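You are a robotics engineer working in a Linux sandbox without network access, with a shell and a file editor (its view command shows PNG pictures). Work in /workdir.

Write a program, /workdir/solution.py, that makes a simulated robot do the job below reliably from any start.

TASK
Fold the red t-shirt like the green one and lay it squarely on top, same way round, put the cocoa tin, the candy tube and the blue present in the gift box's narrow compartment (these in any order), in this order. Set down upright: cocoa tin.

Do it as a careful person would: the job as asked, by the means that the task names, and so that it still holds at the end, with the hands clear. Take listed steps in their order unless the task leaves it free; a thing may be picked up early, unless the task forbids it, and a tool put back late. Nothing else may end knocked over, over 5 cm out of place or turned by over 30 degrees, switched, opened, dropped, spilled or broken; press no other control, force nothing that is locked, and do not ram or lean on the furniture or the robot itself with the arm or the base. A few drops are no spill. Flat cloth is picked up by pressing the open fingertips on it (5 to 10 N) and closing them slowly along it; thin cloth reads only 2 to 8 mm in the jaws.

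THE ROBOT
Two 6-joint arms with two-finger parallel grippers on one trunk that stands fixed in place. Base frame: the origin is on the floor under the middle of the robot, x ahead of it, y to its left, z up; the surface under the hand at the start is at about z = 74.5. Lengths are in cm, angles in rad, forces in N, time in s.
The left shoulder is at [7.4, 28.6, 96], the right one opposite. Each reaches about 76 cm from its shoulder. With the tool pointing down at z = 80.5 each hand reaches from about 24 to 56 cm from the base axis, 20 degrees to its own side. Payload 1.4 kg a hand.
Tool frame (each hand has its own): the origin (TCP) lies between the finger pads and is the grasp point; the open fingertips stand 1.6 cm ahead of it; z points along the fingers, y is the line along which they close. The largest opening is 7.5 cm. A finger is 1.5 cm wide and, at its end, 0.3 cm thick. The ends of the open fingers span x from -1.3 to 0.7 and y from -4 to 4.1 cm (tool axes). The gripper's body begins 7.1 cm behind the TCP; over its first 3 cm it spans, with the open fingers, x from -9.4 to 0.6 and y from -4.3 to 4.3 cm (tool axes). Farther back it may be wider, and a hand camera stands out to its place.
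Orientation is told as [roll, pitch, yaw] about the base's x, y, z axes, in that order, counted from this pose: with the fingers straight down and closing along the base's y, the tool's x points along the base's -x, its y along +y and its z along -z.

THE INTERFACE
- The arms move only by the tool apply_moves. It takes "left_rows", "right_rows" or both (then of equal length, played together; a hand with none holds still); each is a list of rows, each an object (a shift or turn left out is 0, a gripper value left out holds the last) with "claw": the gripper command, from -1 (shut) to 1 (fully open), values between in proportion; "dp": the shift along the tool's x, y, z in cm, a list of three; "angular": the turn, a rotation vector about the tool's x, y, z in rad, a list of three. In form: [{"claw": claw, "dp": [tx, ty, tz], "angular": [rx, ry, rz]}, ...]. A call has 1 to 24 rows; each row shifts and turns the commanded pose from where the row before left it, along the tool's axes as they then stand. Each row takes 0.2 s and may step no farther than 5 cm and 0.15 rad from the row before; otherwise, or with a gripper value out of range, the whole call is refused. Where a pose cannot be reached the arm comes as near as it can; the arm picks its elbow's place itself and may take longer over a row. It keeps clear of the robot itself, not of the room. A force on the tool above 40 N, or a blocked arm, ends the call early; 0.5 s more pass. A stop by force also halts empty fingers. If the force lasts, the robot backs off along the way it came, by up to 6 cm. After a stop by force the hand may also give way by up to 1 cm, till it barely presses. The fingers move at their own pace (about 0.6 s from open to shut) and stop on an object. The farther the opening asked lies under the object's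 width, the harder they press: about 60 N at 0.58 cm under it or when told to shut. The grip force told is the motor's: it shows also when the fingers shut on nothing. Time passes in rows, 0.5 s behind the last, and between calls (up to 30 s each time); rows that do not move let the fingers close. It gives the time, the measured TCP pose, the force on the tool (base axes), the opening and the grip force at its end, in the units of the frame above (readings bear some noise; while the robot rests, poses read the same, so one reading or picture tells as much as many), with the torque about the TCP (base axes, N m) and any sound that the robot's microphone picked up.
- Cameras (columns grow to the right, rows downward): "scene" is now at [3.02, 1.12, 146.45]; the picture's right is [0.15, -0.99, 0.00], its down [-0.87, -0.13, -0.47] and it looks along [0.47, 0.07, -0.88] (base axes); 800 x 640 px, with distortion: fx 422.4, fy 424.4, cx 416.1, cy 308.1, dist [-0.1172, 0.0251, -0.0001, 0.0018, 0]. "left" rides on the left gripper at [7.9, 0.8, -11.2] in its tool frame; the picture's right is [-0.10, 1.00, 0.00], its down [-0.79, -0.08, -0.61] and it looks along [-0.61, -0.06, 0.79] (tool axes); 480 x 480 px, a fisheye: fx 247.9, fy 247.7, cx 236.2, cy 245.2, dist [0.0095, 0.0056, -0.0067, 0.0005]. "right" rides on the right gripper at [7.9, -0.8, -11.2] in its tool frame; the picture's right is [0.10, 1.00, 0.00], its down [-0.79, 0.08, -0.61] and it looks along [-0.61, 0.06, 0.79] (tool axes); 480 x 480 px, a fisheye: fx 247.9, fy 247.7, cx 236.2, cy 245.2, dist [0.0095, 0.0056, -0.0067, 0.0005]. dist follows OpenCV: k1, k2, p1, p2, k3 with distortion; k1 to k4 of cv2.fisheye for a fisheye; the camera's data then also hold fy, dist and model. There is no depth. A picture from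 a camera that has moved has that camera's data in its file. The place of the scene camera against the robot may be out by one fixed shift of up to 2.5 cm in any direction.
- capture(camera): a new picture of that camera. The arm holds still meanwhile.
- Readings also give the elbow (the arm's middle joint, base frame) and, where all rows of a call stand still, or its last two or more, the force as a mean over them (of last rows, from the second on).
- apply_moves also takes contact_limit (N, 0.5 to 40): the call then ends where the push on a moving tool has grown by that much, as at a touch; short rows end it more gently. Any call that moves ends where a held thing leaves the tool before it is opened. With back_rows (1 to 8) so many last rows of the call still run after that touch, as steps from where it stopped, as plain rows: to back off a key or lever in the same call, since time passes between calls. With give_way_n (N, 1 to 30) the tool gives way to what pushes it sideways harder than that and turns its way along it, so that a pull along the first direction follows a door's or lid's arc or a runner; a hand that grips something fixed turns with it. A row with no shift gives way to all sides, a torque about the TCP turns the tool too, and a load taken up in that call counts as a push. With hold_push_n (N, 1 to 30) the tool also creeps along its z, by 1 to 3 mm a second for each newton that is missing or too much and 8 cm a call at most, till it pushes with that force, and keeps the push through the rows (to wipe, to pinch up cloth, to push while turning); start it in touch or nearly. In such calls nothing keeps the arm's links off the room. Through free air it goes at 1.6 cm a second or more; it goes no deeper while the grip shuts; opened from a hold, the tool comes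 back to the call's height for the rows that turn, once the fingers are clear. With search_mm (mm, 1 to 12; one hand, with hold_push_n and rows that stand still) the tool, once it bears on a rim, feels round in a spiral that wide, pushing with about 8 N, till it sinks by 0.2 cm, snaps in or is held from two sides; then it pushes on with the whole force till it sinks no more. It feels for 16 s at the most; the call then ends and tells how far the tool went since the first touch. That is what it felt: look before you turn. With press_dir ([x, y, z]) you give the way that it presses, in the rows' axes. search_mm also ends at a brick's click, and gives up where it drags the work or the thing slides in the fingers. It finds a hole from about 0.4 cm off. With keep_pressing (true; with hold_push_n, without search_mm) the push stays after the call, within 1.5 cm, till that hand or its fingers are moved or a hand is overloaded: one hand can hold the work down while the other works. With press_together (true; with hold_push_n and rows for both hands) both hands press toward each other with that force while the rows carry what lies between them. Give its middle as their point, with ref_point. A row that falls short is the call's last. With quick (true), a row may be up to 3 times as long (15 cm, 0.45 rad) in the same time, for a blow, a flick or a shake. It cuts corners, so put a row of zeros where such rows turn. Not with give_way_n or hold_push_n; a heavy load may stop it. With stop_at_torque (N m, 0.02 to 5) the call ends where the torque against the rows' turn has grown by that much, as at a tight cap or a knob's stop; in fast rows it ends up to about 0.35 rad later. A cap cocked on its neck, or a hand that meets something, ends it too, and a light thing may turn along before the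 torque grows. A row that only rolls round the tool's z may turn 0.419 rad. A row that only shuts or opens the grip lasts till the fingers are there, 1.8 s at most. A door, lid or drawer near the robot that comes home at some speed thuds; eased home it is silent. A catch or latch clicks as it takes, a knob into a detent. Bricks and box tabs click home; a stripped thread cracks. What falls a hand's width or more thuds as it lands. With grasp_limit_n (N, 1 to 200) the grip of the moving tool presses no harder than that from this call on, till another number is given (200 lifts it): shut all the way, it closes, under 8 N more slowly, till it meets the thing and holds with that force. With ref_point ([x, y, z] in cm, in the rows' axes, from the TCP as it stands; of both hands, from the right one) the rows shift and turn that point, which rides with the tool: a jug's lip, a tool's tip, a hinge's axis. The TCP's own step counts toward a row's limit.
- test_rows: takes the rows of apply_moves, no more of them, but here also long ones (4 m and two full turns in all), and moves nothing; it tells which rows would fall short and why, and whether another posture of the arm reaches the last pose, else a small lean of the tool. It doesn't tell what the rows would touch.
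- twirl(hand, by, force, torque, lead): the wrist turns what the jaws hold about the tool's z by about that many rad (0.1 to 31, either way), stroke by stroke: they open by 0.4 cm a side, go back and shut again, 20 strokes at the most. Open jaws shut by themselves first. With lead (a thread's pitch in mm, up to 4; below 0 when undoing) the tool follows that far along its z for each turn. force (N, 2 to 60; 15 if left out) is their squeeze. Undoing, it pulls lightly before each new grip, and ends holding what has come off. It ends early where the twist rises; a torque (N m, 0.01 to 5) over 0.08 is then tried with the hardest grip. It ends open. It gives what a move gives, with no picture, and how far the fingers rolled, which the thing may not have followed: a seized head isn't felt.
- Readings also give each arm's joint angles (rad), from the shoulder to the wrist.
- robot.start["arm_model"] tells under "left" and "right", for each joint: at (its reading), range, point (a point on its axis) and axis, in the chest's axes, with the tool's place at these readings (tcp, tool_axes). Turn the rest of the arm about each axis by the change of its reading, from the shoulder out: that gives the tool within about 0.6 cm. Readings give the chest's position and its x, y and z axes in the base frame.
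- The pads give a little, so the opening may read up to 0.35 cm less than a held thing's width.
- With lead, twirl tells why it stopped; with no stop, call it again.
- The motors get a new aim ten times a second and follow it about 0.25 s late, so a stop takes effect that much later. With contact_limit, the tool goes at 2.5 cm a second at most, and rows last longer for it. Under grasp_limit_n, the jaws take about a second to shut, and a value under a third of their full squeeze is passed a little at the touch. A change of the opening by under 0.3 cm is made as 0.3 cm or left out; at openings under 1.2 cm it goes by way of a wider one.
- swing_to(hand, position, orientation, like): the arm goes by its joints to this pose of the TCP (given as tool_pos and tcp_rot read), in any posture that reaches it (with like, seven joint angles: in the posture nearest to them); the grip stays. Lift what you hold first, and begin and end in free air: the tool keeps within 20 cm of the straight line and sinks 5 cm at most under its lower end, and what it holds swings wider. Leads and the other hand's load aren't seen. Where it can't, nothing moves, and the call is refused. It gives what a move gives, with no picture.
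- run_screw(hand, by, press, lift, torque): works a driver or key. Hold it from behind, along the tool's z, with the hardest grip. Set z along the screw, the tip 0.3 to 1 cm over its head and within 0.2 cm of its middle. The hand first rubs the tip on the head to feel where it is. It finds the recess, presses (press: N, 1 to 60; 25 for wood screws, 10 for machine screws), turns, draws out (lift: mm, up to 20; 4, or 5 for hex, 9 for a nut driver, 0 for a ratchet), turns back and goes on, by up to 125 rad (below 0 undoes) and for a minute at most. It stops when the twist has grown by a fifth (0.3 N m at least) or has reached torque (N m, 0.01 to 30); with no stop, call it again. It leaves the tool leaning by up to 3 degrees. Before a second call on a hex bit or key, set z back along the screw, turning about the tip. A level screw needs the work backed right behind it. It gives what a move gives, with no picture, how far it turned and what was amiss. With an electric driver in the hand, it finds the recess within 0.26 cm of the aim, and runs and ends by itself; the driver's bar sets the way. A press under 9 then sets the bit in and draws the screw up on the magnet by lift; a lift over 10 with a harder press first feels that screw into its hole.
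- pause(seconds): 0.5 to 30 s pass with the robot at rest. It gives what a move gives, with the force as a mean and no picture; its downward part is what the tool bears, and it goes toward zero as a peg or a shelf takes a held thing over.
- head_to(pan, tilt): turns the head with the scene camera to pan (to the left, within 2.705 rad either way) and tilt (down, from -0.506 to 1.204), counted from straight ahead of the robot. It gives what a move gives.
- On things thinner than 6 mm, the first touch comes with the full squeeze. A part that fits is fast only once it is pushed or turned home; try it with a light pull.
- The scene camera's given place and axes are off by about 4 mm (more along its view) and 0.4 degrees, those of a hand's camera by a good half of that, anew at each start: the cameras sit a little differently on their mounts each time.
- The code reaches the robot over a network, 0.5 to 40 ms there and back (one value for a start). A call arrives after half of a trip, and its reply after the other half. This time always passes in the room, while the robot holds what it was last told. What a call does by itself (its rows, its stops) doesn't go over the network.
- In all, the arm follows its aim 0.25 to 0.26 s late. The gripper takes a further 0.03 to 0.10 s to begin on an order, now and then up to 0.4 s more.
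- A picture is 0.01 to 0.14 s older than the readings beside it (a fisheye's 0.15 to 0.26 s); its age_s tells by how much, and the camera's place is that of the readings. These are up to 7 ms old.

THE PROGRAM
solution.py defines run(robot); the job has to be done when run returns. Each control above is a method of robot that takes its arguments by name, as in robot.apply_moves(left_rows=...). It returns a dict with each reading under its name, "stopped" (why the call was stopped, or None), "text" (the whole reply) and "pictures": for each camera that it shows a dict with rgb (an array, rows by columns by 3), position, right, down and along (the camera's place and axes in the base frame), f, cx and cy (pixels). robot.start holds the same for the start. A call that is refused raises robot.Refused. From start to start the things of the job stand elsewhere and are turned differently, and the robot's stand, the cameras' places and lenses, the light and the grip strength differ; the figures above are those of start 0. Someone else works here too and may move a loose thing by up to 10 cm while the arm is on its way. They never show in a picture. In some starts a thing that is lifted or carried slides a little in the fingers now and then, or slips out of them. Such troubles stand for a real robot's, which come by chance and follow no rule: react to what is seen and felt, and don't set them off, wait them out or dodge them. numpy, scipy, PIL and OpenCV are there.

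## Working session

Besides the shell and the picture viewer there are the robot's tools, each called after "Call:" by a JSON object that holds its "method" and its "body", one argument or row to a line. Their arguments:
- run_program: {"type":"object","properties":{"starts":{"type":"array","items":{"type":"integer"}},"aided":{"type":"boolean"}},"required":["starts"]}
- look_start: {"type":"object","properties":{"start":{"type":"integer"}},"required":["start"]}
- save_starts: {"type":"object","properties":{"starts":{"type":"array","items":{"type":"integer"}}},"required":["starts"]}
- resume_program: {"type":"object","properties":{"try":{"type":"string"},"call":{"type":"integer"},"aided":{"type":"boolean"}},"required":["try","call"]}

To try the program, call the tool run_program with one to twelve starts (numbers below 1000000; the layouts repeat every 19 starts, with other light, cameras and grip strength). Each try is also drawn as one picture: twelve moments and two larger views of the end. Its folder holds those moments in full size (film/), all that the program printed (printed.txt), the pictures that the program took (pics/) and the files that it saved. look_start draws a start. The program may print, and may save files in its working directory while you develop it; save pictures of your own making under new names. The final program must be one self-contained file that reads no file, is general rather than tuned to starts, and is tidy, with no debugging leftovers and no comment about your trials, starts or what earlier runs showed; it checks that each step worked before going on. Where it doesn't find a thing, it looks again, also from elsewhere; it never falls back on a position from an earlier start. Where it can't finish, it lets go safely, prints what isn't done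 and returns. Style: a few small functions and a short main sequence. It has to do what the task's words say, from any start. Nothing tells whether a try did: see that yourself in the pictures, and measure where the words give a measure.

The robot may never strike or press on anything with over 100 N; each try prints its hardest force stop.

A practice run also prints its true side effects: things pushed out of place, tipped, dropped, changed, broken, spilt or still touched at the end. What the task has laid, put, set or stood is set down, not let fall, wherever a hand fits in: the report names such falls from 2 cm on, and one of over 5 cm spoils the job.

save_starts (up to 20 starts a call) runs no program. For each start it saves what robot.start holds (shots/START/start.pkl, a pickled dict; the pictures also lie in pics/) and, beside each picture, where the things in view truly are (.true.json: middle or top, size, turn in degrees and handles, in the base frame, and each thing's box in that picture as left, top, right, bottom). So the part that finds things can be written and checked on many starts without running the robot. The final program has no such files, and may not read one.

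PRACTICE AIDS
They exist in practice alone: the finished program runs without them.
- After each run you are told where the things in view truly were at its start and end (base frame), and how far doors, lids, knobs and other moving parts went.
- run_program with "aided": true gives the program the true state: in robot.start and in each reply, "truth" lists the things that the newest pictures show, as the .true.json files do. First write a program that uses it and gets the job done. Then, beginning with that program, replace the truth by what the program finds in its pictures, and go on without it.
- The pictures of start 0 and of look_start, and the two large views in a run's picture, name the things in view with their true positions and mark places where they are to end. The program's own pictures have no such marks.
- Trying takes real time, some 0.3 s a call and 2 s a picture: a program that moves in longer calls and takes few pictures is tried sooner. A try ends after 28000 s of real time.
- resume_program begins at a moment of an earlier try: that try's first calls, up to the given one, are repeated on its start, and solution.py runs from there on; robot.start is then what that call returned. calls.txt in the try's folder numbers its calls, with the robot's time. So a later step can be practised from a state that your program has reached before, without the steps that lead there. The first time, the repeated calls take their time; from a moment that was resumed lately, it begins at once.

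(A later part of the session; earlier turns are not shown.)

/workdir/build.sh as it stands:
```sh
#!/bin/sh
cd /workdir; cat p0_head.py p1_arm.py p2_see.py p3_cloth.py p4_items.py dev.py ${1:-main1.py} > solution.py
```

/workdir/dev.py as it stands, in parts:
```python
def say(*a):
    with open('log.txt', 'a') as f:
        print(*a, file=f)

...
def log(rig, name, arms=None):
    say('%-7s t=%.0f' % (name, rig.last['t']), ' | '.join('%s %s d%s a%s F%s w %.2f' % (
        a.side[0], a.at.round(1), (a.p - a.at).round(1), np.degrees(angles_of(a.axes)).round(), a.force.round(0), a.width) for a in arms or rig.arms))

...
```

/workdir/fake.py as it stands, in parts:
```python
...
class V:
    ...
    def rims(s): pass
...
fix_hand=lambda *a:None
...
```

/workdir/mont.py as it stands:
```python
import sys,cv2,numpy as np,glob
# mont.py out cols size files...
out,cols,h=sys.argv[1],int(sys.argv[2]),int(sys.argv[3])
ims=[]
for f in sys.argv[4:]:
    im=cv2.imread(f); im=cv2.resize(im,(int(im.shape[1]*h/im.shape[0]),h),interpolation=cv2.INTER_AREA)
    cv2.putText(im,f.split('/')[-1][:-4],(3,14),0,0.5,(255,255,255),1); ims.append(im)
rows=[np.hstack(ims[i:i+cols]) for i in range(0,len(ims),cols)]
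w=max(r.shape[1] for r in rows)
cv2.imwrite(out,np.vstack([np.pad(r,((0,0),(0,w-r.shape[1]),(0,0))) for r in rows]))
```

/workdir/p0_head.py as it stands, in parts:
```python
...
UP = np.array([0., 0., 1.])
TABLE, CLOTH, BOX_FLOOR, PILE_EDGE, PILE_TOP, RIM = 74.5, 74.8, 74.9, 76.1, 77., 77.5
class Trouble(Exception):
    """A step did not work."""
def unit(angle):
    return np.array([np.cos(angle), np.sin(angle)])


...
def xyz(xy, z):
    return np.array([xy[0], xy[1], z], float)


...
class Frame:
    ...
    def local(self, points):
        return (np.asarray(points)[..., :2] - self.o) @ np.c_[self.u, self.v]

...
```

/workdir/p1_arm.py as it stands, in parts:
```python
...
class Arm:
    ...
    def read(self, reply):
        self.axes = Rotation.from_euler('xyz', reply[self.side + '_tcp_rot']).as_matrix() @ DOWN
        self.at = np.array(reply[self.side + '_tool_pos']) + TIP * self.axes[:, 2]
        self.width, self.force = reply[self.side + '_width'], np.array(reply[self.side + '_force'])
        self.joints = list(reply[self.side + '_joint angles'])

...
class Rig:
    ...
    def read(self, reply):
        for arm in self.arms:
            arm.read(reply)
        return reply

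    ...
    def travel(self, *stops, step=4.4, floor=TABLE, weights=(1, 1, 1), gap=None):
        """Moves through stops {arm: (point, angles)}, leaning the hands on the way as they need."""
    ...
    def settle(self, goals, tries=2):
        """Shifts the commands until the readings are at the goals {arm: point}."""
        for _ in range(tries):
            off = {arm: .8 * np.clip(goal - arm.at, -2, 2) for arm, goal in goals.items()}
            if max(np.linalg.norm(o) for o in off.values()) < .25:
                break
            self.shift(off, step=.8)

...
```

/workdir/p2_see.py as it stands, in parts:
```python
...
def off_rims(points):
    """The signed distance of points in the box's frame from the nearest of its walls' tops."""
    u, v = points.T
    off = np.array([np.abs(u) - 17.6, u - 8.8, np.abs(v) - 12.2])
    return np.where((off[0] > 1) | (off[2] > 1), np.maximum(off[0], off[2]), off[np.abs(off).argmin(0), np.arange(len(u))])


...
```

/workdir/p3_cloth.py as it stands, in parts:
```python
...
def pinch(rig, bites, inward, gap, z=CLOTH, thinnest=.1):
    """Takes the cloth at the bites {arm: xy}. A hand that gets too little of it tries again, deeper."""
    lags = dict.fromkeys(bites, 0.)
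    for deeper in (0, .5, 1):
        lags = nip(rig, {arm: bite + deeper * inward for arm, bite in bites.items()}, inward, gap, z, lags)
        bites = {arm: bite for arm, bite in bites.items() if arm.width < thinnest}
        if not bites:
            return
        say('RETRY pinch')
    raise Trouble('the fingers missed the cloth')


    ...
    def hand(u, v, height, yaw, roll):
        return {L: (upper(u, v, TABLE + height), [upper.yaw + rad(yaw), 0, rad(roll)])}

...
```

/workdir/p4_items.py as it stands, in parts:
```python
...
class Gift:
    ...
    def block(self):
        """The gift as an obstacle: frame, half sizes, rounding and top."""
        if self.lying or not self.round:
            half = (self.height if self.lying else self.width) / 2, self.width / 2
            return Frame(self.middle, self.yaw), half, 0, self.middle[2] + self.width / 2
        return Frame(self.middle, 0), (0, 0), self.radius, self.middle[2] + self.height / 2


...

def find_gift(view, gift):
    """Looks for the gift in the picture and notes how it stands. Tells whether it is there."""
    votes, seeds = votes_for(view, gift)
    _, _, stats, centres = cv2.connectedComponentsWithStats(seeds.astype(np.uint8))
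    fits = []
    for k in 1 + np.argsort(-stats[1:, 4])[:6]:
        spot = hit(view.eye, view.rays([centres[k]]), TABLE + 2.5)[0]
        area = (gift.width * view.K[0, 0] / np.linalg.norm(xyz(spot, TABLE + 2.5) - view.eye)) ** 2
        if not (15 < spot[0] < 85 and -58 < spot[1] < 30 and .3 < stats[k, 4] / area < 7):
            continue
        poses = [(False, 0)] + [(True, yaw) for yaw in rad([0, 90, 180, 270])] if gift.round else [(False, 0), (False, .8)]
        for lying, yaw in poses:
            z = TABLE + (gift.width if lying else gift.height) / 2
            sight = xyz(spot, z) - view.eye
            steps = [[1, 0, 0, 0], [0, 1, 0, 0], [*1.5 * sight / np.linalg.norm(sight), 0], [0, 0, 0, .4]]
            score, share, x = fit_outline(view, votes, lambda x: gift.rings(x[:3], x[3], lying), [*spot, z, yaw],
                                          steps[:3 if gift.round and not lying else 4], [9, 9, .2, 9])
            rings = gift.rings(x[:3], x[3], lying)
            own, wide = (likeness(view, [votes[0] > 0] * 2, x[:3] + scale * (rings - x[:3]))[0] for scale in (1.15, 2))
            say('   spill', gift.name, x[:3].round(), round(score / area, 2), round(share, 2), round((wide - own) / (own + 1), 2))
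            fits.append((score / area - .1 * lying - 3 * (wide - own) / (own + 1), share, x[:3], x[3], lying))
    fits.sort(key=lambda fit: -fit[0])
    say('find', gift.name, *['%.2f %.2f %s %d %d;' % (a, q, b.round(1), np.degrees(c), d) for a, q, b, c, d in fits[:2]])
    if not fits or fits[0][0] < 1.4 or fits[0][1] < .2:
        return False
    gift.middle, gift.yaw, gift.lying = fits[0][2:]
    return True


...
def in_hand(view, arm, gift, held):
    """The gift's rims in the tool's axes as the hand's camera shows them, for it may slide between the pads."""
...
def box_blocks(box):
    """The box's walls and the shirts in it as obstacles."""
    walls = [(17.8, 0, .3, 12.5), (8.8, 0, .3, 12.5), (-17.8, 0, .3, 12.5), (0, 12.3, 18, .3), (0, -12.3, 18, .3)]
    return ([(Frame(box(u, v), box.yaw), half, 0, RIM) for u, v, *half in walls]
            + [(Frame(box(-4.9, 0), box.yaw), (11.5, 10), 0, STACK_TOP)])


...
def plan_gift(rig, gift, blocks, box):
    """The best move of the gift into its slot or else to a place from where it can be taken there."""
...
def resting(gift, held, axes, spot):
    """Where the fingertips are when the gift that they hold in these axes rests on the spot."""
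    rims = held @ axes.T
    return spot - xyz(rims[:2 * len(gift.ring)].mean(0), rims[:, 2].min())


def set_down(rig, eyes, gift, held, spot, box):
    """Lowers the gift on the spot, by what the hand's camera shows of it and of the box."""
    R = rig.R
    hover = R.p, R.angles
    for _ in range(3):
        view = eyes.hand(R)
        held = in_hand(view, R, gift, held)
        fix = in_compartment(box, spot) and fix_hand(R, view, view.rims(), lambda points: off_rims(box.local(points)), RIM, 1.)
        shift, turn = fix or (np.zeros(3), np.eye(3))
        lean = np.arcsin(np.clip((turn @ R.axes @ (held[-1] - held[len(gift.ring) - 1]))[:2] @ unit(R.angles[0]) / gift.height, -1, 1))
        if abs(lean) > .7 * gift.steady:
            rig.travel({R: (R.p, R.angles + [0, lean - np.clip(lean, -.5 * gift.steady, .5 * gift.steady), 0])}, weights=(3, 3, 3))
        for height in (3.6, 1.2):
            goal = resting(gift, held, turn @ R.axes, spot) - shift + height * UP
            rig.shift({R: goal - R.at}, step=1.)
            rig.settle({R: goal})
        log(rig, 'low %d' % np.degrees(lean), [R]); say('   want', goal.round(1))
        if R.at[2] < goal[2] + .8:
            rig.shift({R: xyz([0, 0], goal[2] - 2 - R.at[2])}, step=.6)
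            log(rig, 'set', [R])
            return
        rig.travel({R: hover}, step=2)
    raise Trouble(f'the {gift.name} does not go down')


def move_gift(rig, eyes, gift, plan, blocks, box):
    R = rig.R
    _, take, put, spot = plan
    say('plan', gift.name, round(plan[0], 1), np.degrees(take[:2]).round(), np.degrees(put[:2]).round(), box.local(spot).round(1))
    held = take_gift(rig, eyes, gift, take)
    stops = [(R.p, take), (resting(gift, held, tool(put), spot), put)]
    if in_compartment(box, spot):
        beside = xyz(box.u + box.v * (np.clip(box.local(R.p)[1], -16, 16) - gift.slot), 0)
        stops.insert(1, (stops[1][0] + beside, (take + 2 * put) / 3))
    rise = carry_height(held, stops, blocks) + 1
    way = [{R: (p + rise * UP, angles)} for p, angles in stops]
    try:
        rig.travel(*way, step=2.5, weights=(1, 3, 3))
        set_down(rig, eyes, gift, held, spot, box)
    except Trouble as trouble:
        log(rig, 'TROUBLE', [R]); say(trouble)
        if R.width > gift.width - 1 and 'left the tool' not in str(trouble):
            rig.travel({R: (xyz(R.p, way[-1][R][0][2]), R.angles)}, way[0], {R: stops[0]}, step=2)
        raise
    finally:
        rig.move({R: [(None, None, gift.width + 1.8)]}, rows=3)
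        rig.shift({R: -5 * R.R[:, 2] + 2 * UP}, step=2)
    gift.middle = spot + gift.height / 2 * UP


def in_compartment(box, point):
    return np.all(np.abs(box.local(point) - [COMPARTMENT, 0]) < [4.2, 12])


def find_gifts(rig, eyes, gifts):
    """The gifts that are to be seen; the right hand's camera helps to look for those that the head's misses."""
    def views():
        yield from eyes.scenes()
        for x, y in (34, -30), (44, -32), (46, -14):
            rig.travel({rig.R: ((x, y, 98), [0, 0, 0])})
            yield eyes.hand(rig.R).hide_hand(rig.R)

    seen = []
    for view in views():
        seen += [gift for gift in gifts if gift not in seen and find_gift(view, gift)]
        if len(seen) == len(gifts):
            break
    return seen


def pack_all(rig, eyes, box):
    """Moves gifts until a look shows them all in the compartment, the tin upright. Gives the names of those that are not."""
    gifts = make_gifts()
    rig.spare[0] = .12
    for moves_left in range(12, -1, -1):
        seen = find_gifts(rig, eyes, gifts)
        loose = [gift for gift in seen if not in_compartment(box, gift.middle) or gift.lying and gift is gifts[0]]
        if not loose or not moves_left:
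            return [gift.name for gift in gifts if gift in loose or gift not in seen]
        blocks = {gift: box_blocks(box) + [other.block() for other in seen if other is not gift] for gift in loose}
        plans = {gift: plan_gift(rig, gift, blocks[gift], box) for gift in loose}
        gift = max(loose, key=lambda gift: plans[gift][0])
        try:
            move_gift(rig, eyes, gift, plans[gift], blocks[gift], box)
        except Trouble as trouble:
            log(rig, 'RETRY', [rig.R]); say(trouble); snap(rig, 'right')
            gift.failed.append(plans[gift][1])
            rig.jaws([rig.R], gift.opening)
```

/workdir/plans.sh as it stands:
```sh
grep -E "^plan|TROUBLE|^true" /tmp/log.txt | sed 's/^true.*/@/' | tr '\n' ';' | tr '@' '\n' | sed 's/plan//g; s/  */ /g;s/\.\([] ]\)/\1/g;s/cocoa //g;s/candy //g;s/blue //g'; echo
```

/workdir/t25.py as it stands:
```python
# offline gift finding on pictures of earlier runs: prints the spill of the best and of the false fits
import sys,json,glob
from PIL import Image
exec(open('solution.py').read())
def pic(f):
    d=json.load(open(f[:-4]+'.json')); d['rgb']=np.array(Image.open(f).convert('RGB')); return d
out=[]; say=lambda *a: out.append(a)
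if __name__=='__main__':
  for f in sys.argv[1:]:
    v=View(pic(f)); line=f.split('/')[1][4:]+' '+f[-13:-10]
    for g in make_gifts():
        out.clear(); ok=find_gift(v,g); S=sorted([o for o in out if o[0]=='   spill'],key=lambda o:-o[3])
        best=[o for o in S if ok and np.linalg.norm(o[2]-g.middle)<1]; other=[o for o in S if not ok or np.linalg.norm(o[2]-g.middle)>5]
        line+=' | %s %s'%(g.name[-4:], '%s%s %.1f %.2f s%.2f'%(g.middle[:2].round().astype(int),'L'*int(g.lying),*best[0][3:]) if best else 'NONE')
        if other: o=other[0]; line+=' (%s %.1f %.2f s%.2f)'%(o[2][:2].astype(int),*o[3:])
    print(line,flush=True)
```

```bash
cd /workdir && python3 - <<'EOF'
s=open('p4_items.py').read()
s=s.replace("def find_gift(view, gift):","def find_gift(view, gift, wall):").replace("15 < spot[0] < 85 and -58 < spot[1] < 30","15 < spot[0] < 77 and wall - 1 < spot[1] < 30")
s=s.replace("find_gift(view, gift)]","find_gift(view, gift, rig.wall)]")
s=s.replace("""            say('   spill', gift.name, x[:3].round(), round(score / area, 2), round(share, 2), round((wide - own) / (own + 1), 2))
""","")
a=s.index("def set_down"); b=s.index("def move_gift")
s=s[:a]+'''def leaning(gift, held, axes, yaw):
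    """By how much (rad) the top of the gift that is held in these axes leans toward the yaw."""
    return np.arcsin(np.clip((axes @ (held[-1] - held[len(gift.ring) - 1]))[:2] @ unit(yaw) / gift.height, -1, 1))


def set_down(rig, eyes, gift, held, spot, box):
    """Lowers the gift on the spot, by what the hand's camera shows of it and of the box."""
    R = rig.R
    hover = R.p, R.angles
    for tries_left in (2, 1, 0):
        view = eyes.hand(R)
        held = in_hand(view, R, gift, held)
        fix = in_compartment(box, spot) and fix_hand(R, view, view.rims(), lambda points: off_rims(box.local(points)), RIM, 1.)
        shift, turn = fix or (np.zeros(3), np.eye(3))
        lean = leaning(gift, held, turn @ R.axes, R.angles[0])
        if abs(lean) > .7 * gift.steady:
            rig.travel({R: (R.p, R.angles + [0, lean - np.clip(lean, -.5 * gift.steady, .5 * gift.steady), 0])}, weights=(3, 3, 3))
        for height in (3.6, 1.2):
            goal = resting(gift, held, turn @ R.axes, spot) - shift + height * UP
            rig.shift({R: goal - R.at}, step=1.)
            rig.settle({R: goal})
        log(rig, 'low %d' % np.degrees(lean), [R]); say('   want', goal.round(1))
        if R.at[2] < goal[2] + .8:
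            rig.shift({R: xyz([0, 0], goal[2] - 2.2 - R.at[2])}, step=.6)
            log(rig, 'set', [R])
            lean = leaning(gift, in_hand(eyes.hand(R), R, gift, held), turn @ R.axes, R.angles[0])
            say('   lean', np.degrees(lean).round())
            if abs(lean) < 1.25 * gift.steady or not tries_left:
                return
        say('RETRY set')
        rig.travel({R: hover}, step=2)
    raise Trouble(f'the {gift.name} does not go down')


'''+s[b:]
s=s.replace('''        if not loose or not moves_left:
            return [gift.name for gift in gifts if gift in loose or gift not in seen]
        blocks = {gift: box_blocks(box) + [other.block() for other in seen if other is not gift] for gift in loose}
        plans = {gift: plan_gift(rig, gift, blocks[gift], box) for gift in loose}
        gift = max(loose, key=lambda gift: plans[gift][0])
''','''        blocks = {gift: box_blocks(box) + [other.block() for other in seen if other is not gift] for gift in loose}
        plans = {gift: plan_gift(rig, gift, blocks[gift], box) for gift in loose}
        gift = max(loose, key=lambda gift: plans[gift][0], default=None)
        if not gift or plans[gift][0] < -3.5 or not moves_left:
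            return [gift.name for gift in gifts if gift in loose or gift not in seen]
''')
open('p4_items.py','w').write(s)
s=open('t25.py').read(); s=s.replace("find_gift(v,g)","find_gift(v,g,-55)"); open('t25.py','w').write(s)
EOF
./build.sh main1.py; rm -f /tmp/log.txt; python3 fake.py 14 18 12 9 16 8 2>&1 | tail -40; sh plans.sh
```

```text
   t=189
   play:233 3.6 reachR row 15 [22. 50. 98.] [ 70. -31.  86.]
   play:233 3.6 reachR row 0 [22. 50. 98.] [ 65. -10.  86.]
   play:233 2.7 reachR row 0 [22. 50. 98.] [ 65. -10.  86.]
   play:233 3.6 reachR row 18 [22. 50. 98.] [ 70. -31.  84.]
   play:233 2.5 reachR row 1 [22. 50. 98.] [ 67. -16.  84.]
   play:233 1.8 reachR row 0 [22. 50. 98.] [ 67. -16.  84.]
   play:233 3.6 reachR row 16 [22. 50. 98.] [ 68. -23.  83.]
   play:233 3.0 reachR row 0 [22. 50. 98.] [ 68. -23.  82.]
   play:233 1.6 reachR row 0 [22. 50. 98.] [ 68. -23.  79.]
Done.
9
   t=185
   play:233 3.6 reachR row 23 [22. 50. 98.] [ 64. -12.  88.]
   play:233 2.5 reachR row 0 [22. 50. 98.] [ 64. -12.  87.]
   play:233 3.6 reachR row 14 [22. 50. 98.] [ 63. -19.  86.]
   play:233 2.6 reachR row 0 [22. 50. 98.] [ 63. -19.  86.]
   play:233 3.6 reachR row 17 [22. 50. 98.] [65. -6. 89.]
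   play:233 2.6 reachR row 0 [22. 50. 98.] [65. -6. 88.]
Done.
16
   t=186
   play:233 3.6 reachR row 22 [22. 50. 98.] [ 65. -25.  88.]
   play:233 2.5 reachR row 0 [22. 50. 98.] [ 65. -25.  87.]
   play:233 3.6 reachR row 16 [22. 50. 98.] [ 67. -19.  88.]
   play:233 2.5 reachR row 0 [22. 50. 98.] [ 67. -19.  88.]
   play:233 3.3 reachR row 10 [22. 50. 98.] [ 63. -40.  82.]
   play:233 1.7 reachR row 0 [22. 50. 98.] [ 64. -32.  82.]
Done.
8
   t=195
   play:233 3.6 reachR row 19 [22. 50. 98.] [ 62. -14.  84.]
   play:233 2.8 reachR row 0 [22. 50. 98.] [ 62. -14.  84.]
   play:233 3.6 reachR row 21 [22. 50. 98.] [ 67. -27.  88.]
   play:233 3.6 reachR row 6 [22. 50. 98.] [60. -7. 88.]
   play:233 2.4 reachR row 0 [22. 50. 98.] [60. -7. 88.]
   play:233 3.6 reachR row 18 [22. 50. 98.] [ 64. -20.  82.]
   play:233 2.9 reachR row 0 [22. 50. 98.] [ 64. -20.  82.]
   play:233 1.3 reachR row 0 [22. 50. 98.] [ 64. -20.  79.]
   play:233 1.6 reachR row 1 [22. 50. 98.] [ 62. -21.  88.]

; present 0.4 [-34 25] [26 40] [13.2 -7.6]; tin 0.4 [-6 40] [ 6 40] [13.2 -0.7]; tube 0.0 [63 45] [ 6 45] [13.2 6.1];
; tin 1.8 [-23 35] [ 6 35] [13.3 -0.7]; tube 1.5 [-24 40] [ 6 40] [13.3 6.1]; present 0.7 [ 9 40] [26 40] [13.2 -7.6];
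; tube 1.9 [-18 35] [11 35] [13.2 6.1]; tin 1.8 [-37 35] [11 35] [13.2 -0.7]; present 0.3 [-58 30] [31 35] [13.3 -7.6];
; tin 1.8 [-16 30] [ 4 30] [13.3 -0.7]; present 1.7 [-47 25] [-6 25] [13.2 -7.6]; tube 1.5 [-3 40] [-6 40] [13.2 6.1];
; tin 1.9 [-27 30] [-14 30] [13.2 -0.7]; tube 1.9 [-17 35] [-14 35] [13.2 6.1]; present 1.7 [-73 25] [-14 25] [13.2 -7.6];
; tin 2.0 [-14 25] [16 25] [13.2 -0.7]; tube 1.8 [-63 25] [16 25] [13.2 6.1]; present 1.7 [11 25] [16 25] [13.2 -7.6];
```

Call:
{"method": "run_program", "body": {
  "starts": [28,35,33,37,20,21,23,24,27,30,26,31],
  "aided": true
}}

```text
start 28: the program ran to its end; ended at 272 s after 184 calls; force stops 0; side effects: none; picture: runs/032_start28/film.png
truly, at the start (base frame, cm): red t-shirt middle [52.1, 31.6, 74.7], its own corners (two of the hem, then the upper outer ends) [[31.5, 11.9, 74.7], [26.9, 44.9, 74.7], [60.0, 58.1, 74.8], [66.9, 8.2, 74.8]], the middle of its top edge [72.2, 34.4, 74.7], 100% lying open; cocoa tin middle [33.7, -32.9, 77.5], turned -52.0 degrees; gift box's narrow compartment top [64.0, -11.3, 74.9], turned -95.0 degrees; candy tube middle [54.4, -32.6, 78.2], turned 80.0 degrees; blue present middle [47.0, -31.7, 76.3], turned 43.0 degrees; folded green t-shirt middle [45.9, -9.7, 75.9], turned -96.0 degrees; flat gift box middle [50.8, -10.1, 76.0], turned -95.0 degrees
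truly, at the end (base frame, cm): red t-shirt middle [42.4, 32.0, 75.5], its own corners (two of the hem, then the upper outer ends) [[50.4, 27.2, 75.9], [46.3, 43.3, 77.1], [42.6, 52.7, 74.7], [43.9, 37.8, 76.5]], the middle of its top edge [54.4, 28.9, 74.7], 38% lying open; cocoa tin middle [33.7, -32.9, 77.5], turned -52.0 degrees; gift box's narrow compartment top [64.0, -11.3, 74.9], turned -95.0 degrees; candy tube middle [54.4, -32.6, 78.2], turned 80.0 degrees; blue present middle [47.0, -31.7, 76.3], turned 43.0 degrees
Stopped: the fingers missed the cloth
Not done: the red t-shirt, the gifts

start 35: the program ran to its end; ended at 309 s after 201 calls; force stops 0; side effects: none; picture: runs/032_start35/film.png
truly, at the start (base frame, cm): red t-shirt middle [53.6, 21.2, 74.7], its own corners (two of the hem, then the upper outer ends) [[32.2, 2.3, 74.7], [28.9, 35.4, 74.7], [62.5, 47.4, 74.8], [67.5, -2.8, 74.8]], the middle of its top edge [73.8, 23.2, 74.7], 100% lying open; cocoa tin middle [33.8, -44.0, 77.5], turned 58.0 degrees; gift box's narrow compartment top [65.6, -24.5, 74.9], turned -104.0 degrees; candy tube middle [56.2, -45.7, 78.2], turned -141.0 degrees; blue present middle [43.4, -45.0, 76.3], turned -163.0 degrees; folded green t-shirt middle [47.9, -20.2, 75.9], turned -104.0 degrees; flat gift box middle [52.7, -21.4, 76.0], turned -104.0 degrees
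truly, at the end (base frame, cm): red t-shirt middle [47.5, -20.3, 78.2], its own corners (two of the hem, then the upper outer ends) [[57.1, -16.1, 78.5], [53.8, -26.8, 77.8], [48.9, -20.4, 77.1], [48.2, -24.8, 77.9]], the middle of its top edge [57.6, -22.5, 77.5], 29% lying open; cocoa tin middle [65.2, -24.9, 77.9], turned 73.0 degrees; gift box's narrow compartment top [65.6, -24.5, 74.9], turned -104.0 degrees; candy tube middle [67.1, -18.6, 78.6], turned -124.0 degrees; blue present middle [63.7, -31.6, 76.7], turned -104.0 degrees; folded green t-shirt middle [47.9, -20.2, 75.9], turned -104.0 degrees
Done.

start 33: the program ran to its end; ended at 213 s after 147 calls; force stops 0; side effects: none; picture: runs/032_start33/film.png
truly, at the start (base frame, cm): red t-shirt middle [54.1, 32.3, 74.7], its own corners (two of the hem, then the upper outer ends) [[30.1, 16.9, 74.7], [31.9, 50.1, 74.7], [66.9, 56.8, 74.8], [64.2, 6.4, 74.8]], the middle of its top edge [74.4, 31.2, 74.7], 100% lying open; cocoa tin middle [53.6, -35.0, 77.5], turned 94.0 degrees; gift box's narrow compartment top [68.0, -10.5, 74.9], turned -83.0 degrees; candy tube middle [29.4, -20.3, 78.2], turned 56.0 degrees; blue present middle [31.1, -31.9, 76.3], turned -124.0 degrees; folded green t-shirt middle [50.0, -12.7, 75.9], turned -84.0 degrees; flat gift box middle [54.9, -12.1, 76.0], turned -83.0 degrees
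truly, at the end (base frame, cm): red t-shirt middle [43.9, 26.5, 75.9], its own corners (two of the hem, then the upper outer ends) [[50.5, 20.7, 77.0], [52.7, 35.2, 76.4], [43.8, 46.4, 74.7], [45.2, 30.8, 76.9]], the middle of its top edge [55.9, 22.7, 74.7], 35% lying open; cocoa tin middle [53.6, -35.0, 77.5], turned 94.0 degrees; gift box's narrow compartment top [68.0, -10.5, 74.9], turned -83.0 degrees; candy tube middle [29.4, -20.3, 78.2], turned 56.0 degrees; blue present middle [31.1, -31.9, 76.3], turned -124.0 degrees
Stopped: the side of the shirt is not folded
Not done: the red t-shirt, the gifts

start 37: the program ran to its end; ended at 425 s after 279 calls; force stops 1, the hardest at 40 N; side effects: none; picture: runs/032_start37/film.png
truly, at the start (base frame, cm): red t-shirt middle [56.5, 22.1, 74.7], its own corners (two of the hem, then the upper outer ends) [[31.6, 8.2, 74.7], [35.4, 41.3, 74.7], [70.8, 45.9, 74.8], [65.1, -4.2, 74.8]], the middle of its top edge [76.7, 19.8, 74.7], 100% lying open; cocoa tin middle [42.4, -45.2, 77.5], turned -66.0 degrees; gift box's narrow compartment top [67.9, -18.0, 74.9], turned -84.0 degrees; candy tube middle [50.0, -49.2, 78.2], turned -130.0 degrees; blue present middle [54.8, -41.1, 76.3], turned -81.0 degrees; folded green t-shirt middle [49.9, -20.0, 75.9], turned -84.0 degrees; flat gift box middle [54.7, -19.4, 76.0], turned -84.0 degrees
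truly, at the end (base frame, cm): red t-shirt middle [49.7, -21.2, 78.2], its own corners (two of the hem, then the upper outer ends) [[56.4, -15.1, 78.2], [58.1, -25.3, 78.1], [51.3, -18.6, 77.1], [54.2, -27.2, 78.6]], the middle of its top edge [59.6, -19.2, 77.4], 26% lying open; cocoa tin middle [69.4, -13.2, 77.2], turned 6.0 degrees; gift box's narrow compartment top [67.9, -18.0, 74.9], turned -84.0 degrees; candy tube middle [61.0, -45.2, 76.3], turned -148.0 degrees; blue present middle [68.7, -25.7, 76.7], turned -69.0 degrees; folded green t-shirt middle [49.8, -19.6, 75.9], turned -84.0 degrees; flat gift box middle [54.7, -19.4, 76.0], turned -84.0 degrees; door middle [-5.0, 83.4, 99.9], turned to 0.0 degrees (shut 0.0, open 100.0)
truly, parts that move: door turns from 0 (shut) to 100 (open) degrees: 0 at the start, 0 to 0 on the way, 0 at the end
Not done: cocoa tin, candy tube

start 20: the program ran to its end; ended at 310 s after 201 calls; force stops 0; side effects: none; picture: runs/032_start20/film.png
truly, at the start (base frame, cm): red t-shirt middle [48.6, 35.6, 74.7], its own corners (two of the hem, then the upper outer ends) [[23.9, 21.3, 74.7], [27.2, 54.5, 74.7], [62.5, 59.6, 74.8], [57.6, 9.4, 74.8]], the middle of its top edge [68.8, 33.7, 74.7], 100% lying open; cocoa tin middle [33.6, -35.4, 77.5], turned -82.0 degrees; gift box's narrow compartment top [59.4, -17.8, 74.9], turned -92.0 degrees; candy tube middle [23.4, -30.9, 78.2], turned -173.0 degrees; blue present middle [43.1, -35.5, 76.3], turned 79.0 degrees; folded green t-shirt middle [41.3, -17.3, 75.9], turned -92.0 degrees; flat gift box middle [46.2, -17.4, 76.0], turned -92.0 degrees
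truly, at the end (base frame, cm): red t-shirt middle [40.4, -17.6, 78.2], its own corners (two of the hem, then the upper outer ends) [[49.2, -11.7, 77.8], [49.1, -22.8, 77.1], [44.6, -15.5, 77.1], [43.4, -21.4, 78.2]], the middle of its top edge [51.0, -16.2, 77.1], 27% lying open; cocoa tin middle [59.5, -18.2, 77.9], turned -73.0 degrees; gift box's narrow compartment top [59.4, -17.8, 74.9], turned -92.0 degrees; candy tube middle [59.5, -11.7, 78.6], turned -102.0 degrees; blue present middle [58.7, -25.4, 76.7], turned 88.0 degrees; folded green t-shirt middle [41.3, -17.1, 75.9], turned -92.0 degrees; flat gift box middle [46.2, -17.4, 76.0], turned -92.0 degrees
Done.

start 21: the program ran to its end; ended at 316 s after 208 calls; force stops 0; side effects: none; picture: runs/032_start21/film.png
truly, at the start (base frame, cm): red t-shirt middle [47.9, 26.8, 74.7], its own corners (two of the hem, then the upper outer ends) [[25.9, 8.7, 74.7], [23.7, 42.0, 74.7], [57.7, 52.8, 74.8], [61.0, 2.4, 74.8]], the middle of its top edge [68.1, 28.1, 74.7], 100% lying open; cocoa tin middle [24.4, -34.9, 77.5], turned 16.0 degrees; gift box's narrow compartment top [62.3, -16.7, 74.9], turned -92.0 degrees; candy tube middle [46.5, -33.8, 78.2], turned -74.0 degrees; blue present middle [40.3, -40.6, 76.3], turned -173.0 degrees; folded green t-shirt middle [44.1, -16.1, 75.9], turned -93.0 degrees; flat gift box middle [49.0, -16.2, 76.0], turned -92.0 degrees
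truly, at the end (base frame, cm): red t-shirt middle [43.1, -15.5, 78.2], its own corners (two of the hem, then the upper outer ends) [[49.9, -11.3, 78.5], [53.5, -17.3, 77.1], [44.2, -13.8, 77.1], [44.3, -20.5, 78.0]], the middle of its top edge [53.6, -15.0, 77.6], 28% lying open; cocoa tin middle [62.1, -16.7, 77.9], turned -61.0 degrees; gift box's narrow compartment top [62.3, -16.7, 74.9], turned -92.0 degrees; candy tube middle [62.7, -10.3, 78.6], turned -64.0 degrees; blue present middle [62.1, -24.1, 76.7], turned -93.0 degrees; folded green t-shirt middle [44.3, -15.6, 75.9], turned -91.0 degrees
Done.

start 23: the program ran to its end; ended at 303 s after 209 calls; force stops 0; side effects: none; picture: runs/032_start23/film.png
truly, at the start (base frame, cm): red t-shirt middle [50.6, 29.2, 74.7], its own corners (two of the hem, then the upper outer ends) [[24.0, 18.9, 74.7], [32.3, 51.1, 74.7], [68.0, 50.8, 74.8], [55.4, 2.0, 74.8]], the middle of its top edge [70.2, 24.2, 74.7], 100% lying open; cocoa tin middle [32.0, -35.2, 77.5], turned -40.0 degrees; gift box's narrow compartment top [57.0, -12.5, 74.9], turned -83.0 degrees; candy tube middle [55.7, -35.7, 78.2], turned 23.0 degrees; blue present middle [40.7, -33.5, 76.3], turned 26.0 degrees; folded green t-shirt middle [39.0, -14.7, 75.9], turned -84.0 degrees; flat gift box middle [43.9, -14.0, 76.0], turned -83.0 degrees
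truly, at the end (base frame, cm): red t-shirt middle [38.2, -14.3, 78.3], its own corners (two of the hem, then the upper outer ends) [[46.6, -9.5, 77.9], [48.8, -16.1, 77.1], [39.2, -11.6, 77.1], [42.2, -15.8, 77.5]], the middle of its top edge [48.0, -12.4, 77.6], 27% lying open; cocoa tin middle [56.8, -13.2, 77.9], turned -19.0 degrees; gift box's narrow compartment top [57.0, -12.5, 74.9], turned -83.0 degrees; candy tube middle [56.2, -6.3, 78.6], turned 41.0 degrees; blue present middle [57.9, -20.1, 76.7], turned 7.0 degrees; folded green t-shirt middle [39.1, -13.7, 75.9], turned -82.0 degrees; flat gift box middle [43.9, -14.0, 76.0], turned -83.0 degrees
Done.

start 24: the program ran to its end; ended at 269 s after 186 calls; force stops 0; side effects: none; picture: runs/032_start24/film.png
truly, at the start (base frame, cm): red t-shirt middle [49.6, 28.3, 74.7], its own corners (two of the hem, then the upper outer ends) [[28.8, 8.8, 74.7], [24.5, 41.8, 74.7], [57.8, 54.8, 74.8], [64.2, 4.7, 74.8]], the middle of its top edge [69.7, 30.9, 74.7], 100% lying open; cocoa tin middle [51.7, -40.6, 77.5], turned -66.0 degrees; gift box's narrow compartment top [59.5, -18.3, 74.9], turned -100.0 degrees; candy tube middle [22.4, -26.8, 78.2], turned 59.0 degrees; blue present middle [42.7, -37.9, 76.3], turned -86.0 degrees; folded green t-shirt middle [41.6, -15.0, 75.9], turned -101.0 degrees; flat gift box middle [46.5, -15.9, 76.0], turned -100.0 degrees
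truly, at the end (base frame, cm): red t-shirt middle [38.9, 25.3, 75.5], its own corners (two of the hem, then the upper outer ends) [[48.8, 18.3, 76.6], [46.2, 37.8, 75.4], [39.8, 46.2, 74.7], [39.9, 30.8, 76.7]], the middle of its top edge [50.9, 22.5, 74.7], 38% lying open; cocoa tin middle [51.7, -40.6, 77.5], turned -66.0 degrees; gift box's narrow compartment top [59.5, -18.3, 74.9], turned -100.0 degrees; candy tube middle [22.4, -26.8, 78.2], turned 59.0 degrees; blue present middle [42.7, -37.9, 76.3], turned -86.0 degrees; folded green t-shirt middle [41.6, -15.0, 75.9], turned -101.0 degrees; flat gift box middle [46.5, -15.9, 76.0], turned -100.0 degrees
Stopped: the fingers missed the cloth
Not done: the red t-shirt, the gifts

start 27: the program ran to its end; ended at 329 s after 223 calls; force stops 0; side effects: none; picture: runs/032_start27/film.png
truly, at the start (base frame, cm): red t-shirt middle [46.8, 29.0, 74.7], its own corners (two of the hem, then the upper outer ends) [[24.1, 11.7, 74.7], [23.2, 45.0, 74.7], [57.6, 54.6, 74.8], [59.0, 4.1, 74.8]], the middle of its top edge [67.1, 29.6, 74.7], 100% lying open; cocoa tin middle [47.7, -40.4, 77.5], turned -120.0 degrees; gift box's narrow compartment top [61.8, -12.8, 74.9], turned -73.0 degrees; candy tube middle [25.7, -38.3, 78.2], turned 20.0 degrees; blue present middle [40.2, -39.4, 76.3], turned -79.0 degrees; folded green t-shirt middle [44.4, -18.1, 75.9], turned -74.0 degrees; flat gift box middle [49.1, -16.6, 76.0], turned -73.0 degrees
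truly, at the end (base frame, cm): red t-shirt middle [43.0, -18.3, 78.3], its own corners (two of the hem, then the upper outer ends) [[48.2, -11.5, 77.7], [53.2, -18.9, 77.1], [43.6, -14.7, 77.1], [47.7, -20.3, 78.5]], the middle of its top edge [53.0, -15.0, 77.5], 27% lying open; cocoa tin middle [61.7, -13.4, 77.9], turned -95.0 degrees; gift box's narrow compartment top [61.8, -12.8, 74.9], turned -73.0 degrees; candy tube middle [60.2, -6.8, 78.6], turned 97.0 degrees; blue present middle [64.2, -20.1, 76.7], turned -75.0 degrees; folded green t-shirt middle [44.4, -18.0, 75.9], turned -73.0 degrees; flat gift box middle [49.1, -16.6, 76.0], turned -73.0 degrees
Done.

start 30: the program ran to its end; ended at 271 s after 180 calls; force stops 0; side effects: none; picture: runs/032_start30/film.png
truly, at the start (base frame, cm): red t-shirt middle [47.8, 33.8, 74.7], its own corners (two of the hem, then the upper outer ends) [[23.4, 19.2, 74.7], [26.1, 52.3, 74.7], [61.3, 58.0, 74.8], [57.2, 7.8, 74.8]], the middle of its top edge [68.0, 32.2, 74.7], 100% lying open; cocoa tin middle [25.0, -34.4, 77.5], turned 103.0 degrees; gift box's narrow compartment top [56.3, -12.6, 74.9], turned -97.0 degrees; candy tube middle [32.9, -34.2, 78.2], turned -83.0 degrees; blue present middle [53.6, -36.7, 76.3], turned -22.0 degrees; folded green t-shirt middle [38.3, -10.5, 75.9], turned -97.0 degrees; flat gift box middle [43.2, -11.0, 76.0], turned -97.0 degrees
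truly, at the end (base frame, cm): red t-shirt middle [44.0, 30.0, 75.5], its own corners (two of the hem, then the upper outer ends) [[52.1, 25.5, 75.4], [51.1, 42.4, 75.8], [43.8, 51.9, 74.7], [44.8, 33.6, 76.0]], the middle of its top edge [56.1, 28.3, 74.7], 42% lying open; cocoa tin middle [25.0, -34.4, 77.5], turned 103.0 degrees; gift box's narrow compartment top [56.3, -12.6, 74.9], turned -97.0 degrees; candy tube middle [32.9, -34.2, 78.2], turned -83.0 degrees; blue present middle [53.6, -36.7, 76.3], turned -22.0 degrees; folded green t-shirt middle [38.3, -10.5, 75.9], turned -97.0 degrees; flat gift box middle [43.2, -11.0, 76.0], turned -97.0 degrees
Stopped: the fingers missed the cloth
Not done: the red t-shirt, the gifts

start 26: the program ran to its end; ended at 303 s after 205 calls; force stops 0; side effects: none; picture: runs/032_start26/film.png
truly, at the start (base frame, cm): red t-shirt middle [47.9, 31.0, 74.7], its own corners (two of the hem, then the upper outer ends) [[22.7, 17.7, 74.7], [27.2, 50.7, 74.7], [62.7, 54.5, 74.8], [55.9, 4.5, 74.8]], the middle of its top edge [68.0, 28.3, 74.7], 100% lying open; cocoa tin middle [24.0, -39.3, 77.5], turned 88.0 degrees; gift box's narrow compartment top [54.0, -17.9, 74.9], turned -87.0 degrees; candy tube middle [39.7, -40.9, 78.2], turned 132.0 degrees; blue present middle [48.9, -38.9, 76.3], turned -140.0 degrees; folded green t-shirt middle [35.8, -19.1, 75.9], turned -87.0 degrees; flat gift box middle [40.7, -18.7, 76.0], turned -87.0 degrees
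truly, at the end (base frame, cm): red t-shirt middle [34.5, -17.1, 78.2], its own corners (two of the hem, then the upper outer ends) [[41.6, -13.8, 77.8], [43.2, -20.9, 77.1], [34.7, -15.7, 77.1], [39.6, -22.5, 78.4]], the middle of its top edge [45.2, -16.8, 78.1], 28% lying open; cocoa tin middle [54.0, -18.3, 77.9], turned 86.0 degrees; gift box's narrow compartment top [54.0, -17.9, 74.9], turned -87.0 degrees; candy tube middle [54.3, -11.4, 78.6], turned 144.0 degrees; blue present middle [54.8, -25.5, 76.7], turned -87.0 degrees; folded green t-shirt middle [35.8, -19.0, 75.9], turned -87.0 degrees; flat gift box middle [40.7, -18.7, 76.0], turned -87.0 degrees
Not done: the red t-shirt (an edge is 2.5 cm off)

start 31: the program ran to its end; ended at 366 s after 239 calls; force stops 0; side effects: none; picture: runs/032_start31/film.png
truly, at the start (base frame, cm): red t-shirt middle [57.6, 34.0, 74.7], its own corners (two of the hem, then the upper outer ends) [[33.2, 19.3, 74.7], [35.8, 52.5, 74.7], [71.0, 58.3, 74.8], [67.1, 8.0, 74.8]], the middle of its top edge [77.8, 32.5, 74.7], 100% lying open; cocoa tin middle [33.1, -38.5, 77.5], turned 88.0 degrees; gift box's narrow compartment top [66.2, -15.6, 74.9], turned -79.0 degrees; candy tube middle [39.5, -41.2, 78.2], turned 111.0 degrees; blue present middle [53.7, -40.6, 76.3], turned 122.0 degrees; folded green t-shirt middle [48.4, -19.1, 75.9], turned -79.0 degrees; flat gift box middle [53.2, -18.1, 76.0], turned -79.0 degrees
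truly, at the end (base frame, cm): red t-shirt middle [47.3, -18.3, 78.1], its own corners (two of the hem, then the upper outer ends) [[53.4, -11.9, 77.6], [57.9, -21.9, 77.1], [46.6, -16.5, 77.1], [55.6, -21.8, 77.4]], the middle of its top edge [57.1, -16.0, 77.8], 27% lying open; cocoa tin middle [66.5, -16.2, 77.9], turned 132.0 degrees; gift box's narrow compartment top [66.1, -15.6, 74.9], turned -79.0 degrees; candy tube middle [65.3, -9.2, 78.6], turned 149.0 degrees; blue present middle [67.8, -22.7, 76.7], turned -150.0 degrees; folded green t-shirt middle [48.1, -18.3, 75.9], turned -78.0 degrees
Done.
```

```bash
cd /workdir && mkdir -p old/032 && cp p*.py main*.py old/032/; python3 sum.py 032 | sed 's/RETRY pinch//g' | cut -c1-210; for s in 28 24; do grep -E "^(down|shut|   off|   widths|near|more)" runs/032_start$s/log.txt | sed -n '11,33p' | sed 's/array//' | cut -c1-110 | paste - - | cut -c1-200; done
```

```text
 20 -11.5,  6.2  -8.5, -8.4   9.2,-10.6   8.8,  9.8 n  9.7, 1.2 80.7 | 19.5 -5.2..-6.7 | 0.25, 0.17 0.2 0.57 0.7
 21 -11.8,  8.1  -9.0, -9.2   8.2,-10.0   8.2,  9.4 n  9.3, 0.8 80.4 | 20.6 -6.1..-7.5 | 0.23, 0.23 0.23 0.68 0.76 RETRY   t=273 r [ 24.  -31.5  85.6] d[ 0.  -0.3 -0.4] a[-74.  24.   0.
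 23 -10.3,  7.3 -11.8, -7.9   9.6, -8.9   8.8,  9.3 n  9.0, 0.1 80.7 | 21.5 -6.9..-6.6 | 0.2, 0.2 0.2 0.7 0.72
 24  | 20.9 -6.2..-5.7 | 0.25, 0.25 0.22 0.76 0.0 0.0 0.0 0.79 0.0 0.0 0.0 0.83 0.0 0.0 0.0   
 26  -9.7, 10.5 -12.1, -6.9   5.7, -9.4  10.2,  9.9 n  9.5, 1.7 80.6 | 21.4 -6.6..-6.1 | 0.22, 0.24 0.22 0.7 0.46
 27  -9.7,  8.5 -12.0, -7.6   8.5, -9.2   8.7,  8.9 n  9.1, 0.4 80.8 | 21.1 -6.9..-7.0 | 0.22, 0.24 0.19 0.65 0.65 RETRY set
 28  | 21.3 -6.3..-5.7 | 0.23, 0.21 0.21 0.76 0.0 0.0 0.0 0.71 0.0 0.0 0.0 0.69 0.0 0.0 0.0   
 30  | 19.3 -7.7..-7.2 | 0.23, 0.16 0.23 0.72 0.0 0.0 0.0 0.72 0.0 0.0 0.0 0.79 0.0 0.0 0.0 LAPSE [('right', "row 1 (row 1: the arm can't take that pose from this  
 31 -10.5,  6.7 -12.1, -8.5   8.9, -9.0   9.7,  9.8 n  9.3, 0.4 80.2 | 21.2 -6.9..-7.6 | 0.2, 0.2 0.2 0.84 0.0 0.0 0.0 0.84 0.4   
 33  | 21.1 -5.7..-4.6 | 0.26, 0.17 0.23 0.89 0.0 0.0 0.2 0.99 0.0 0.0 0.0 LAPSE [('right', "row 1 (row 1: the arm can't take that pose from this  
 35  -8.3, 10.0 -10.4, -8.7   7.2,-11.3  10.2,  8.9 n 10.0, 0.1 80.3 | 21.2 -6.9..-6.6 | 0.23, 0.2 0.2 0.82 0.31
 37  -9.7,  5.9 -11.1, -9.6   9.3,-10.5   9.9,  7.3 n  9.8,-0.6 80.4 | 21.6 -6.0..-6.2 | 0.22, 0.22 0.2 0.73 0.0 0.0 0.0 0.73 0.53   
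    -10.0   7.7 -11.4  -8.4   8.7  -9.7   9.2   9.4   9.4   0.4  80.5
      1.0   1.6   1.3   0.8   1.2   0.8   0.7   0.8   0.3   0.7   0.2
more 4.4	near 21.3 edge v -6.6..-6.5
down    t=92 l [49.1 20.3 75.4] d[-0.9  0.5 -3.9] a[6. 1. 5.] F[-1.  0. 11.] w 5.77	   off [([ 0.3, -0. ])]
shut    t=95 l [48.8 21.6 75.3] d[-0.9  2.  -3.8] a[5. 1. 4.] F[ 3. -4. 16.] w 0.81	   off [([ 0.3, -1.7])]
   widths [0.76]	down    t=111 r [35.5 17.7 75.8] d[-1.3 -2.8 -3.7] a[16. 21.  8.] F[-1. -0.  6.] w 5.77
   off [([0.1, 0.3])]	shut    t=114 r [35.5 16.7 75.3] d[-1.5  0.9 -3.3] a[15. 19.  2.] F[-2. -9.  9.] w 0.00
   off [([ 0.3, -3.6])]	   widths [0.0]
down    t=121 r [35.3 18.2 75.9] d[-1.1 -2.4 -2.8] a[15. 23.  8.] F[-0. -0.  4.] w 5.82	   off [([-0.1,  0.3])]
shut    t=124 r [35.1 17.5 75.5] d[-1.4  3.7 -2.4] a[15. 22.  2.] F[ -3. -12.   9.] w 0.00	   off [([-0. , -3.3])]
   widths [0.0]	down    t=131 r [35.5 18.8 76. ] d[-1.4 -2.6 -3.7] a[15. 24. 10.] F[-1. -1.  6.] w 5.77
   off [([0.2, 0.4])]	shut    t=134 r [35.5 17.7 75.4] d[-1.9  4.2 -3.1] a[14. 23.  2.] F[ -2. -14.  12.] w 0.00
   off [([ 0.4, -3.6])]	   widths [0.0]
near 21.3 edge v -6.1..-6.3	
more 4.1	near 20.5 edge v -6.9..-6.8
down    t=92 l [46.4 15.2 75.2] d[-0.6  0.8 -3.1] a[7. 1. 5.] F[-2.  0.  9.] w 5.80	   off [([-0.1,  0.1])]
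shut    t=95 l [46.4 17.  75.2] d[-1.   1.7 -3.1] a[7. 1. 4.] F[ 3. -3. 13.] w 0.79	   off [([ 0.4, -1. ])]
   widths [0.76]	down    t=111 r [32.5 12.4 75.4] d[-2.  -2.8 -4.2] a[18. 19.  9.] F[-2. -3. 12.] w 5.83
   off [([0.2, 0.1])]	shut    t=113 r [32.7 10.5 74.8] d[-2.6  1.8 -3.6] a[17. 15.  1.] F[ -0. -11.  14.] w 0.00
   off [([ 0.8, -4.7])]	   widths [0.0]
down    t=119 r [31.9 12.4 75.4] d[-0.7 -1.7 -1.8] a[16. 18.  6.] F[-0.  0.  5.] w 5.83	   off [([-0.3, -0.4])]
shut    t=122 r [31.6 12.8 75. ] d[-1.   3.6 -1.4] a[16. 13.  1.] F[ -2. -11.   7.] w 0.00	   off [([-0.3, -2.9])]
   widths [0.0]	down    t=128 r [32.1 13.  75.4] d[-0.5 -1.7 -1.9] a[16. 18.  6.] F[-1.  0.  6.] w 5.72
   off [([-0.1, -0.3])]	shut    t=131 r [31.8 13.6 75. ] d[-0.9  3.3 -1.5] a[15. 14.  3.] F[ -2. -11.   7.] w 0.00
   off [([-0.1, -2.6])]	   widths [0.0]
near 20.8 edge v -6.6..-5.9	
```

```bash
cd /workdir && for s in 28 24 30 20 21 23; do echo $s $(ls runs/032_start$s/pics/*_right.png | sed -n '3,4p' | xargs -n1 basename) $(grep -E "^fix right" runs/032_start$s/log.txt | sed -n '3,4p' | cut -c10-45) $(grep -E "^(down|shut) .* r \[" runs/032_start$s/log.txt | sed -n '3,4p' | cut -c14-75); done; F=""; for s in 28 24 30 20 21 23; do F="$F $(ls runs/032_start$s/pics/*_right.png | sed -n '4p')"; done; python3 mont.py v/m.png 3 480 $F
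```

```text
28 029_right.png 086_right.png [ 0.7 -1.1 -0.3] [-3. -2. 0.] 1.0 [ 0.5 1.2 -0.3] [-0. 3. -2.] 0.74 r [35.5 17.7 75.8] d[-1.3 -2.8 -3.7] a[16. 21. 8.] F[-1. -0. r [35.5 16.7 75.3] d[-1.5 0.9 -3.3] a[15. 19. 2.] F[-2. -9.
24 027_right.png 086_right.png [-0. -0.2 0.1] [-2. -1. -1.] 1.0 [ 0.2 0. -0.3] [-1. 2. -4.] 0.76 r [32.5 12.4 75.4] d[-2. -2.8 -4.2] a[18. 19. 9.] F[-2. -3. r [32.7 10.5 74.8] d[-2.6 1.8 -3.6] a[17. 15. 1.] F[ -0. -1
30 029_right.png 088_right.png [ 0.2 -1.6 -0.1] [-3. 1. -0.] 1.0 [-0.1 -0.4 -0.2] [-0. 1. -1.] 0.92 r [37.8 18.4 75.9] d[-1.5 -2.7 -5.5] a[21. 23. 9.] F[-3. -4. r [38.4 16.7 75.4] d[-2.6 1.6 -5. ] a[19. 22. 3.] F[ -2. -1
20 029_right.png 084_right.png [-0.2 0.6 -0.2] [ 0. -1. -0.] 1.0 [ 0.4 -1.8 -0.2] [-1. 3. -3.] 0.99 r [33.2 15.6 75.7] d[-2.4 -3.2 -4.9] a[18. 22. 12.] F[-1. -3. r [32.8 16.9 75.3] d[-2.5 -1.9 -4.6] a[19. 20. 14.] F[-2. -7.
21 027_right.png 085_right.png [0.2 0.9 0.1] [-1. -4. -1.] 1.0 233 [ 0.9 -1.6 -0.1] [-1. 1. -1.] 1.0 r [33.8 14. 75.6] d[-2.4 -2.9 -4.7] a[16. 23. 13.] F[-1. -2. r [33.9 15.2 75.3] d[-2.7 -1.4 -4.3] a[16. 23. 14.] F[-1. -6.
23 029_right.png 087_right.png [ 0.1 -0.3 -0.2] [-1. -0. -1.] 1.0 [-0. -3.4 -0.1] [-1. 1. -2.] 1.0 r [37.8 17. 75.9] d[-1.8 -2.5 -5.3] a[17. 21. 11.] F[ 0. -2. r [37.9 19.4 76. ] d[-2.4 -2.3 -5.4] a[17. 24. 16.] F[ 1. -2.
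```

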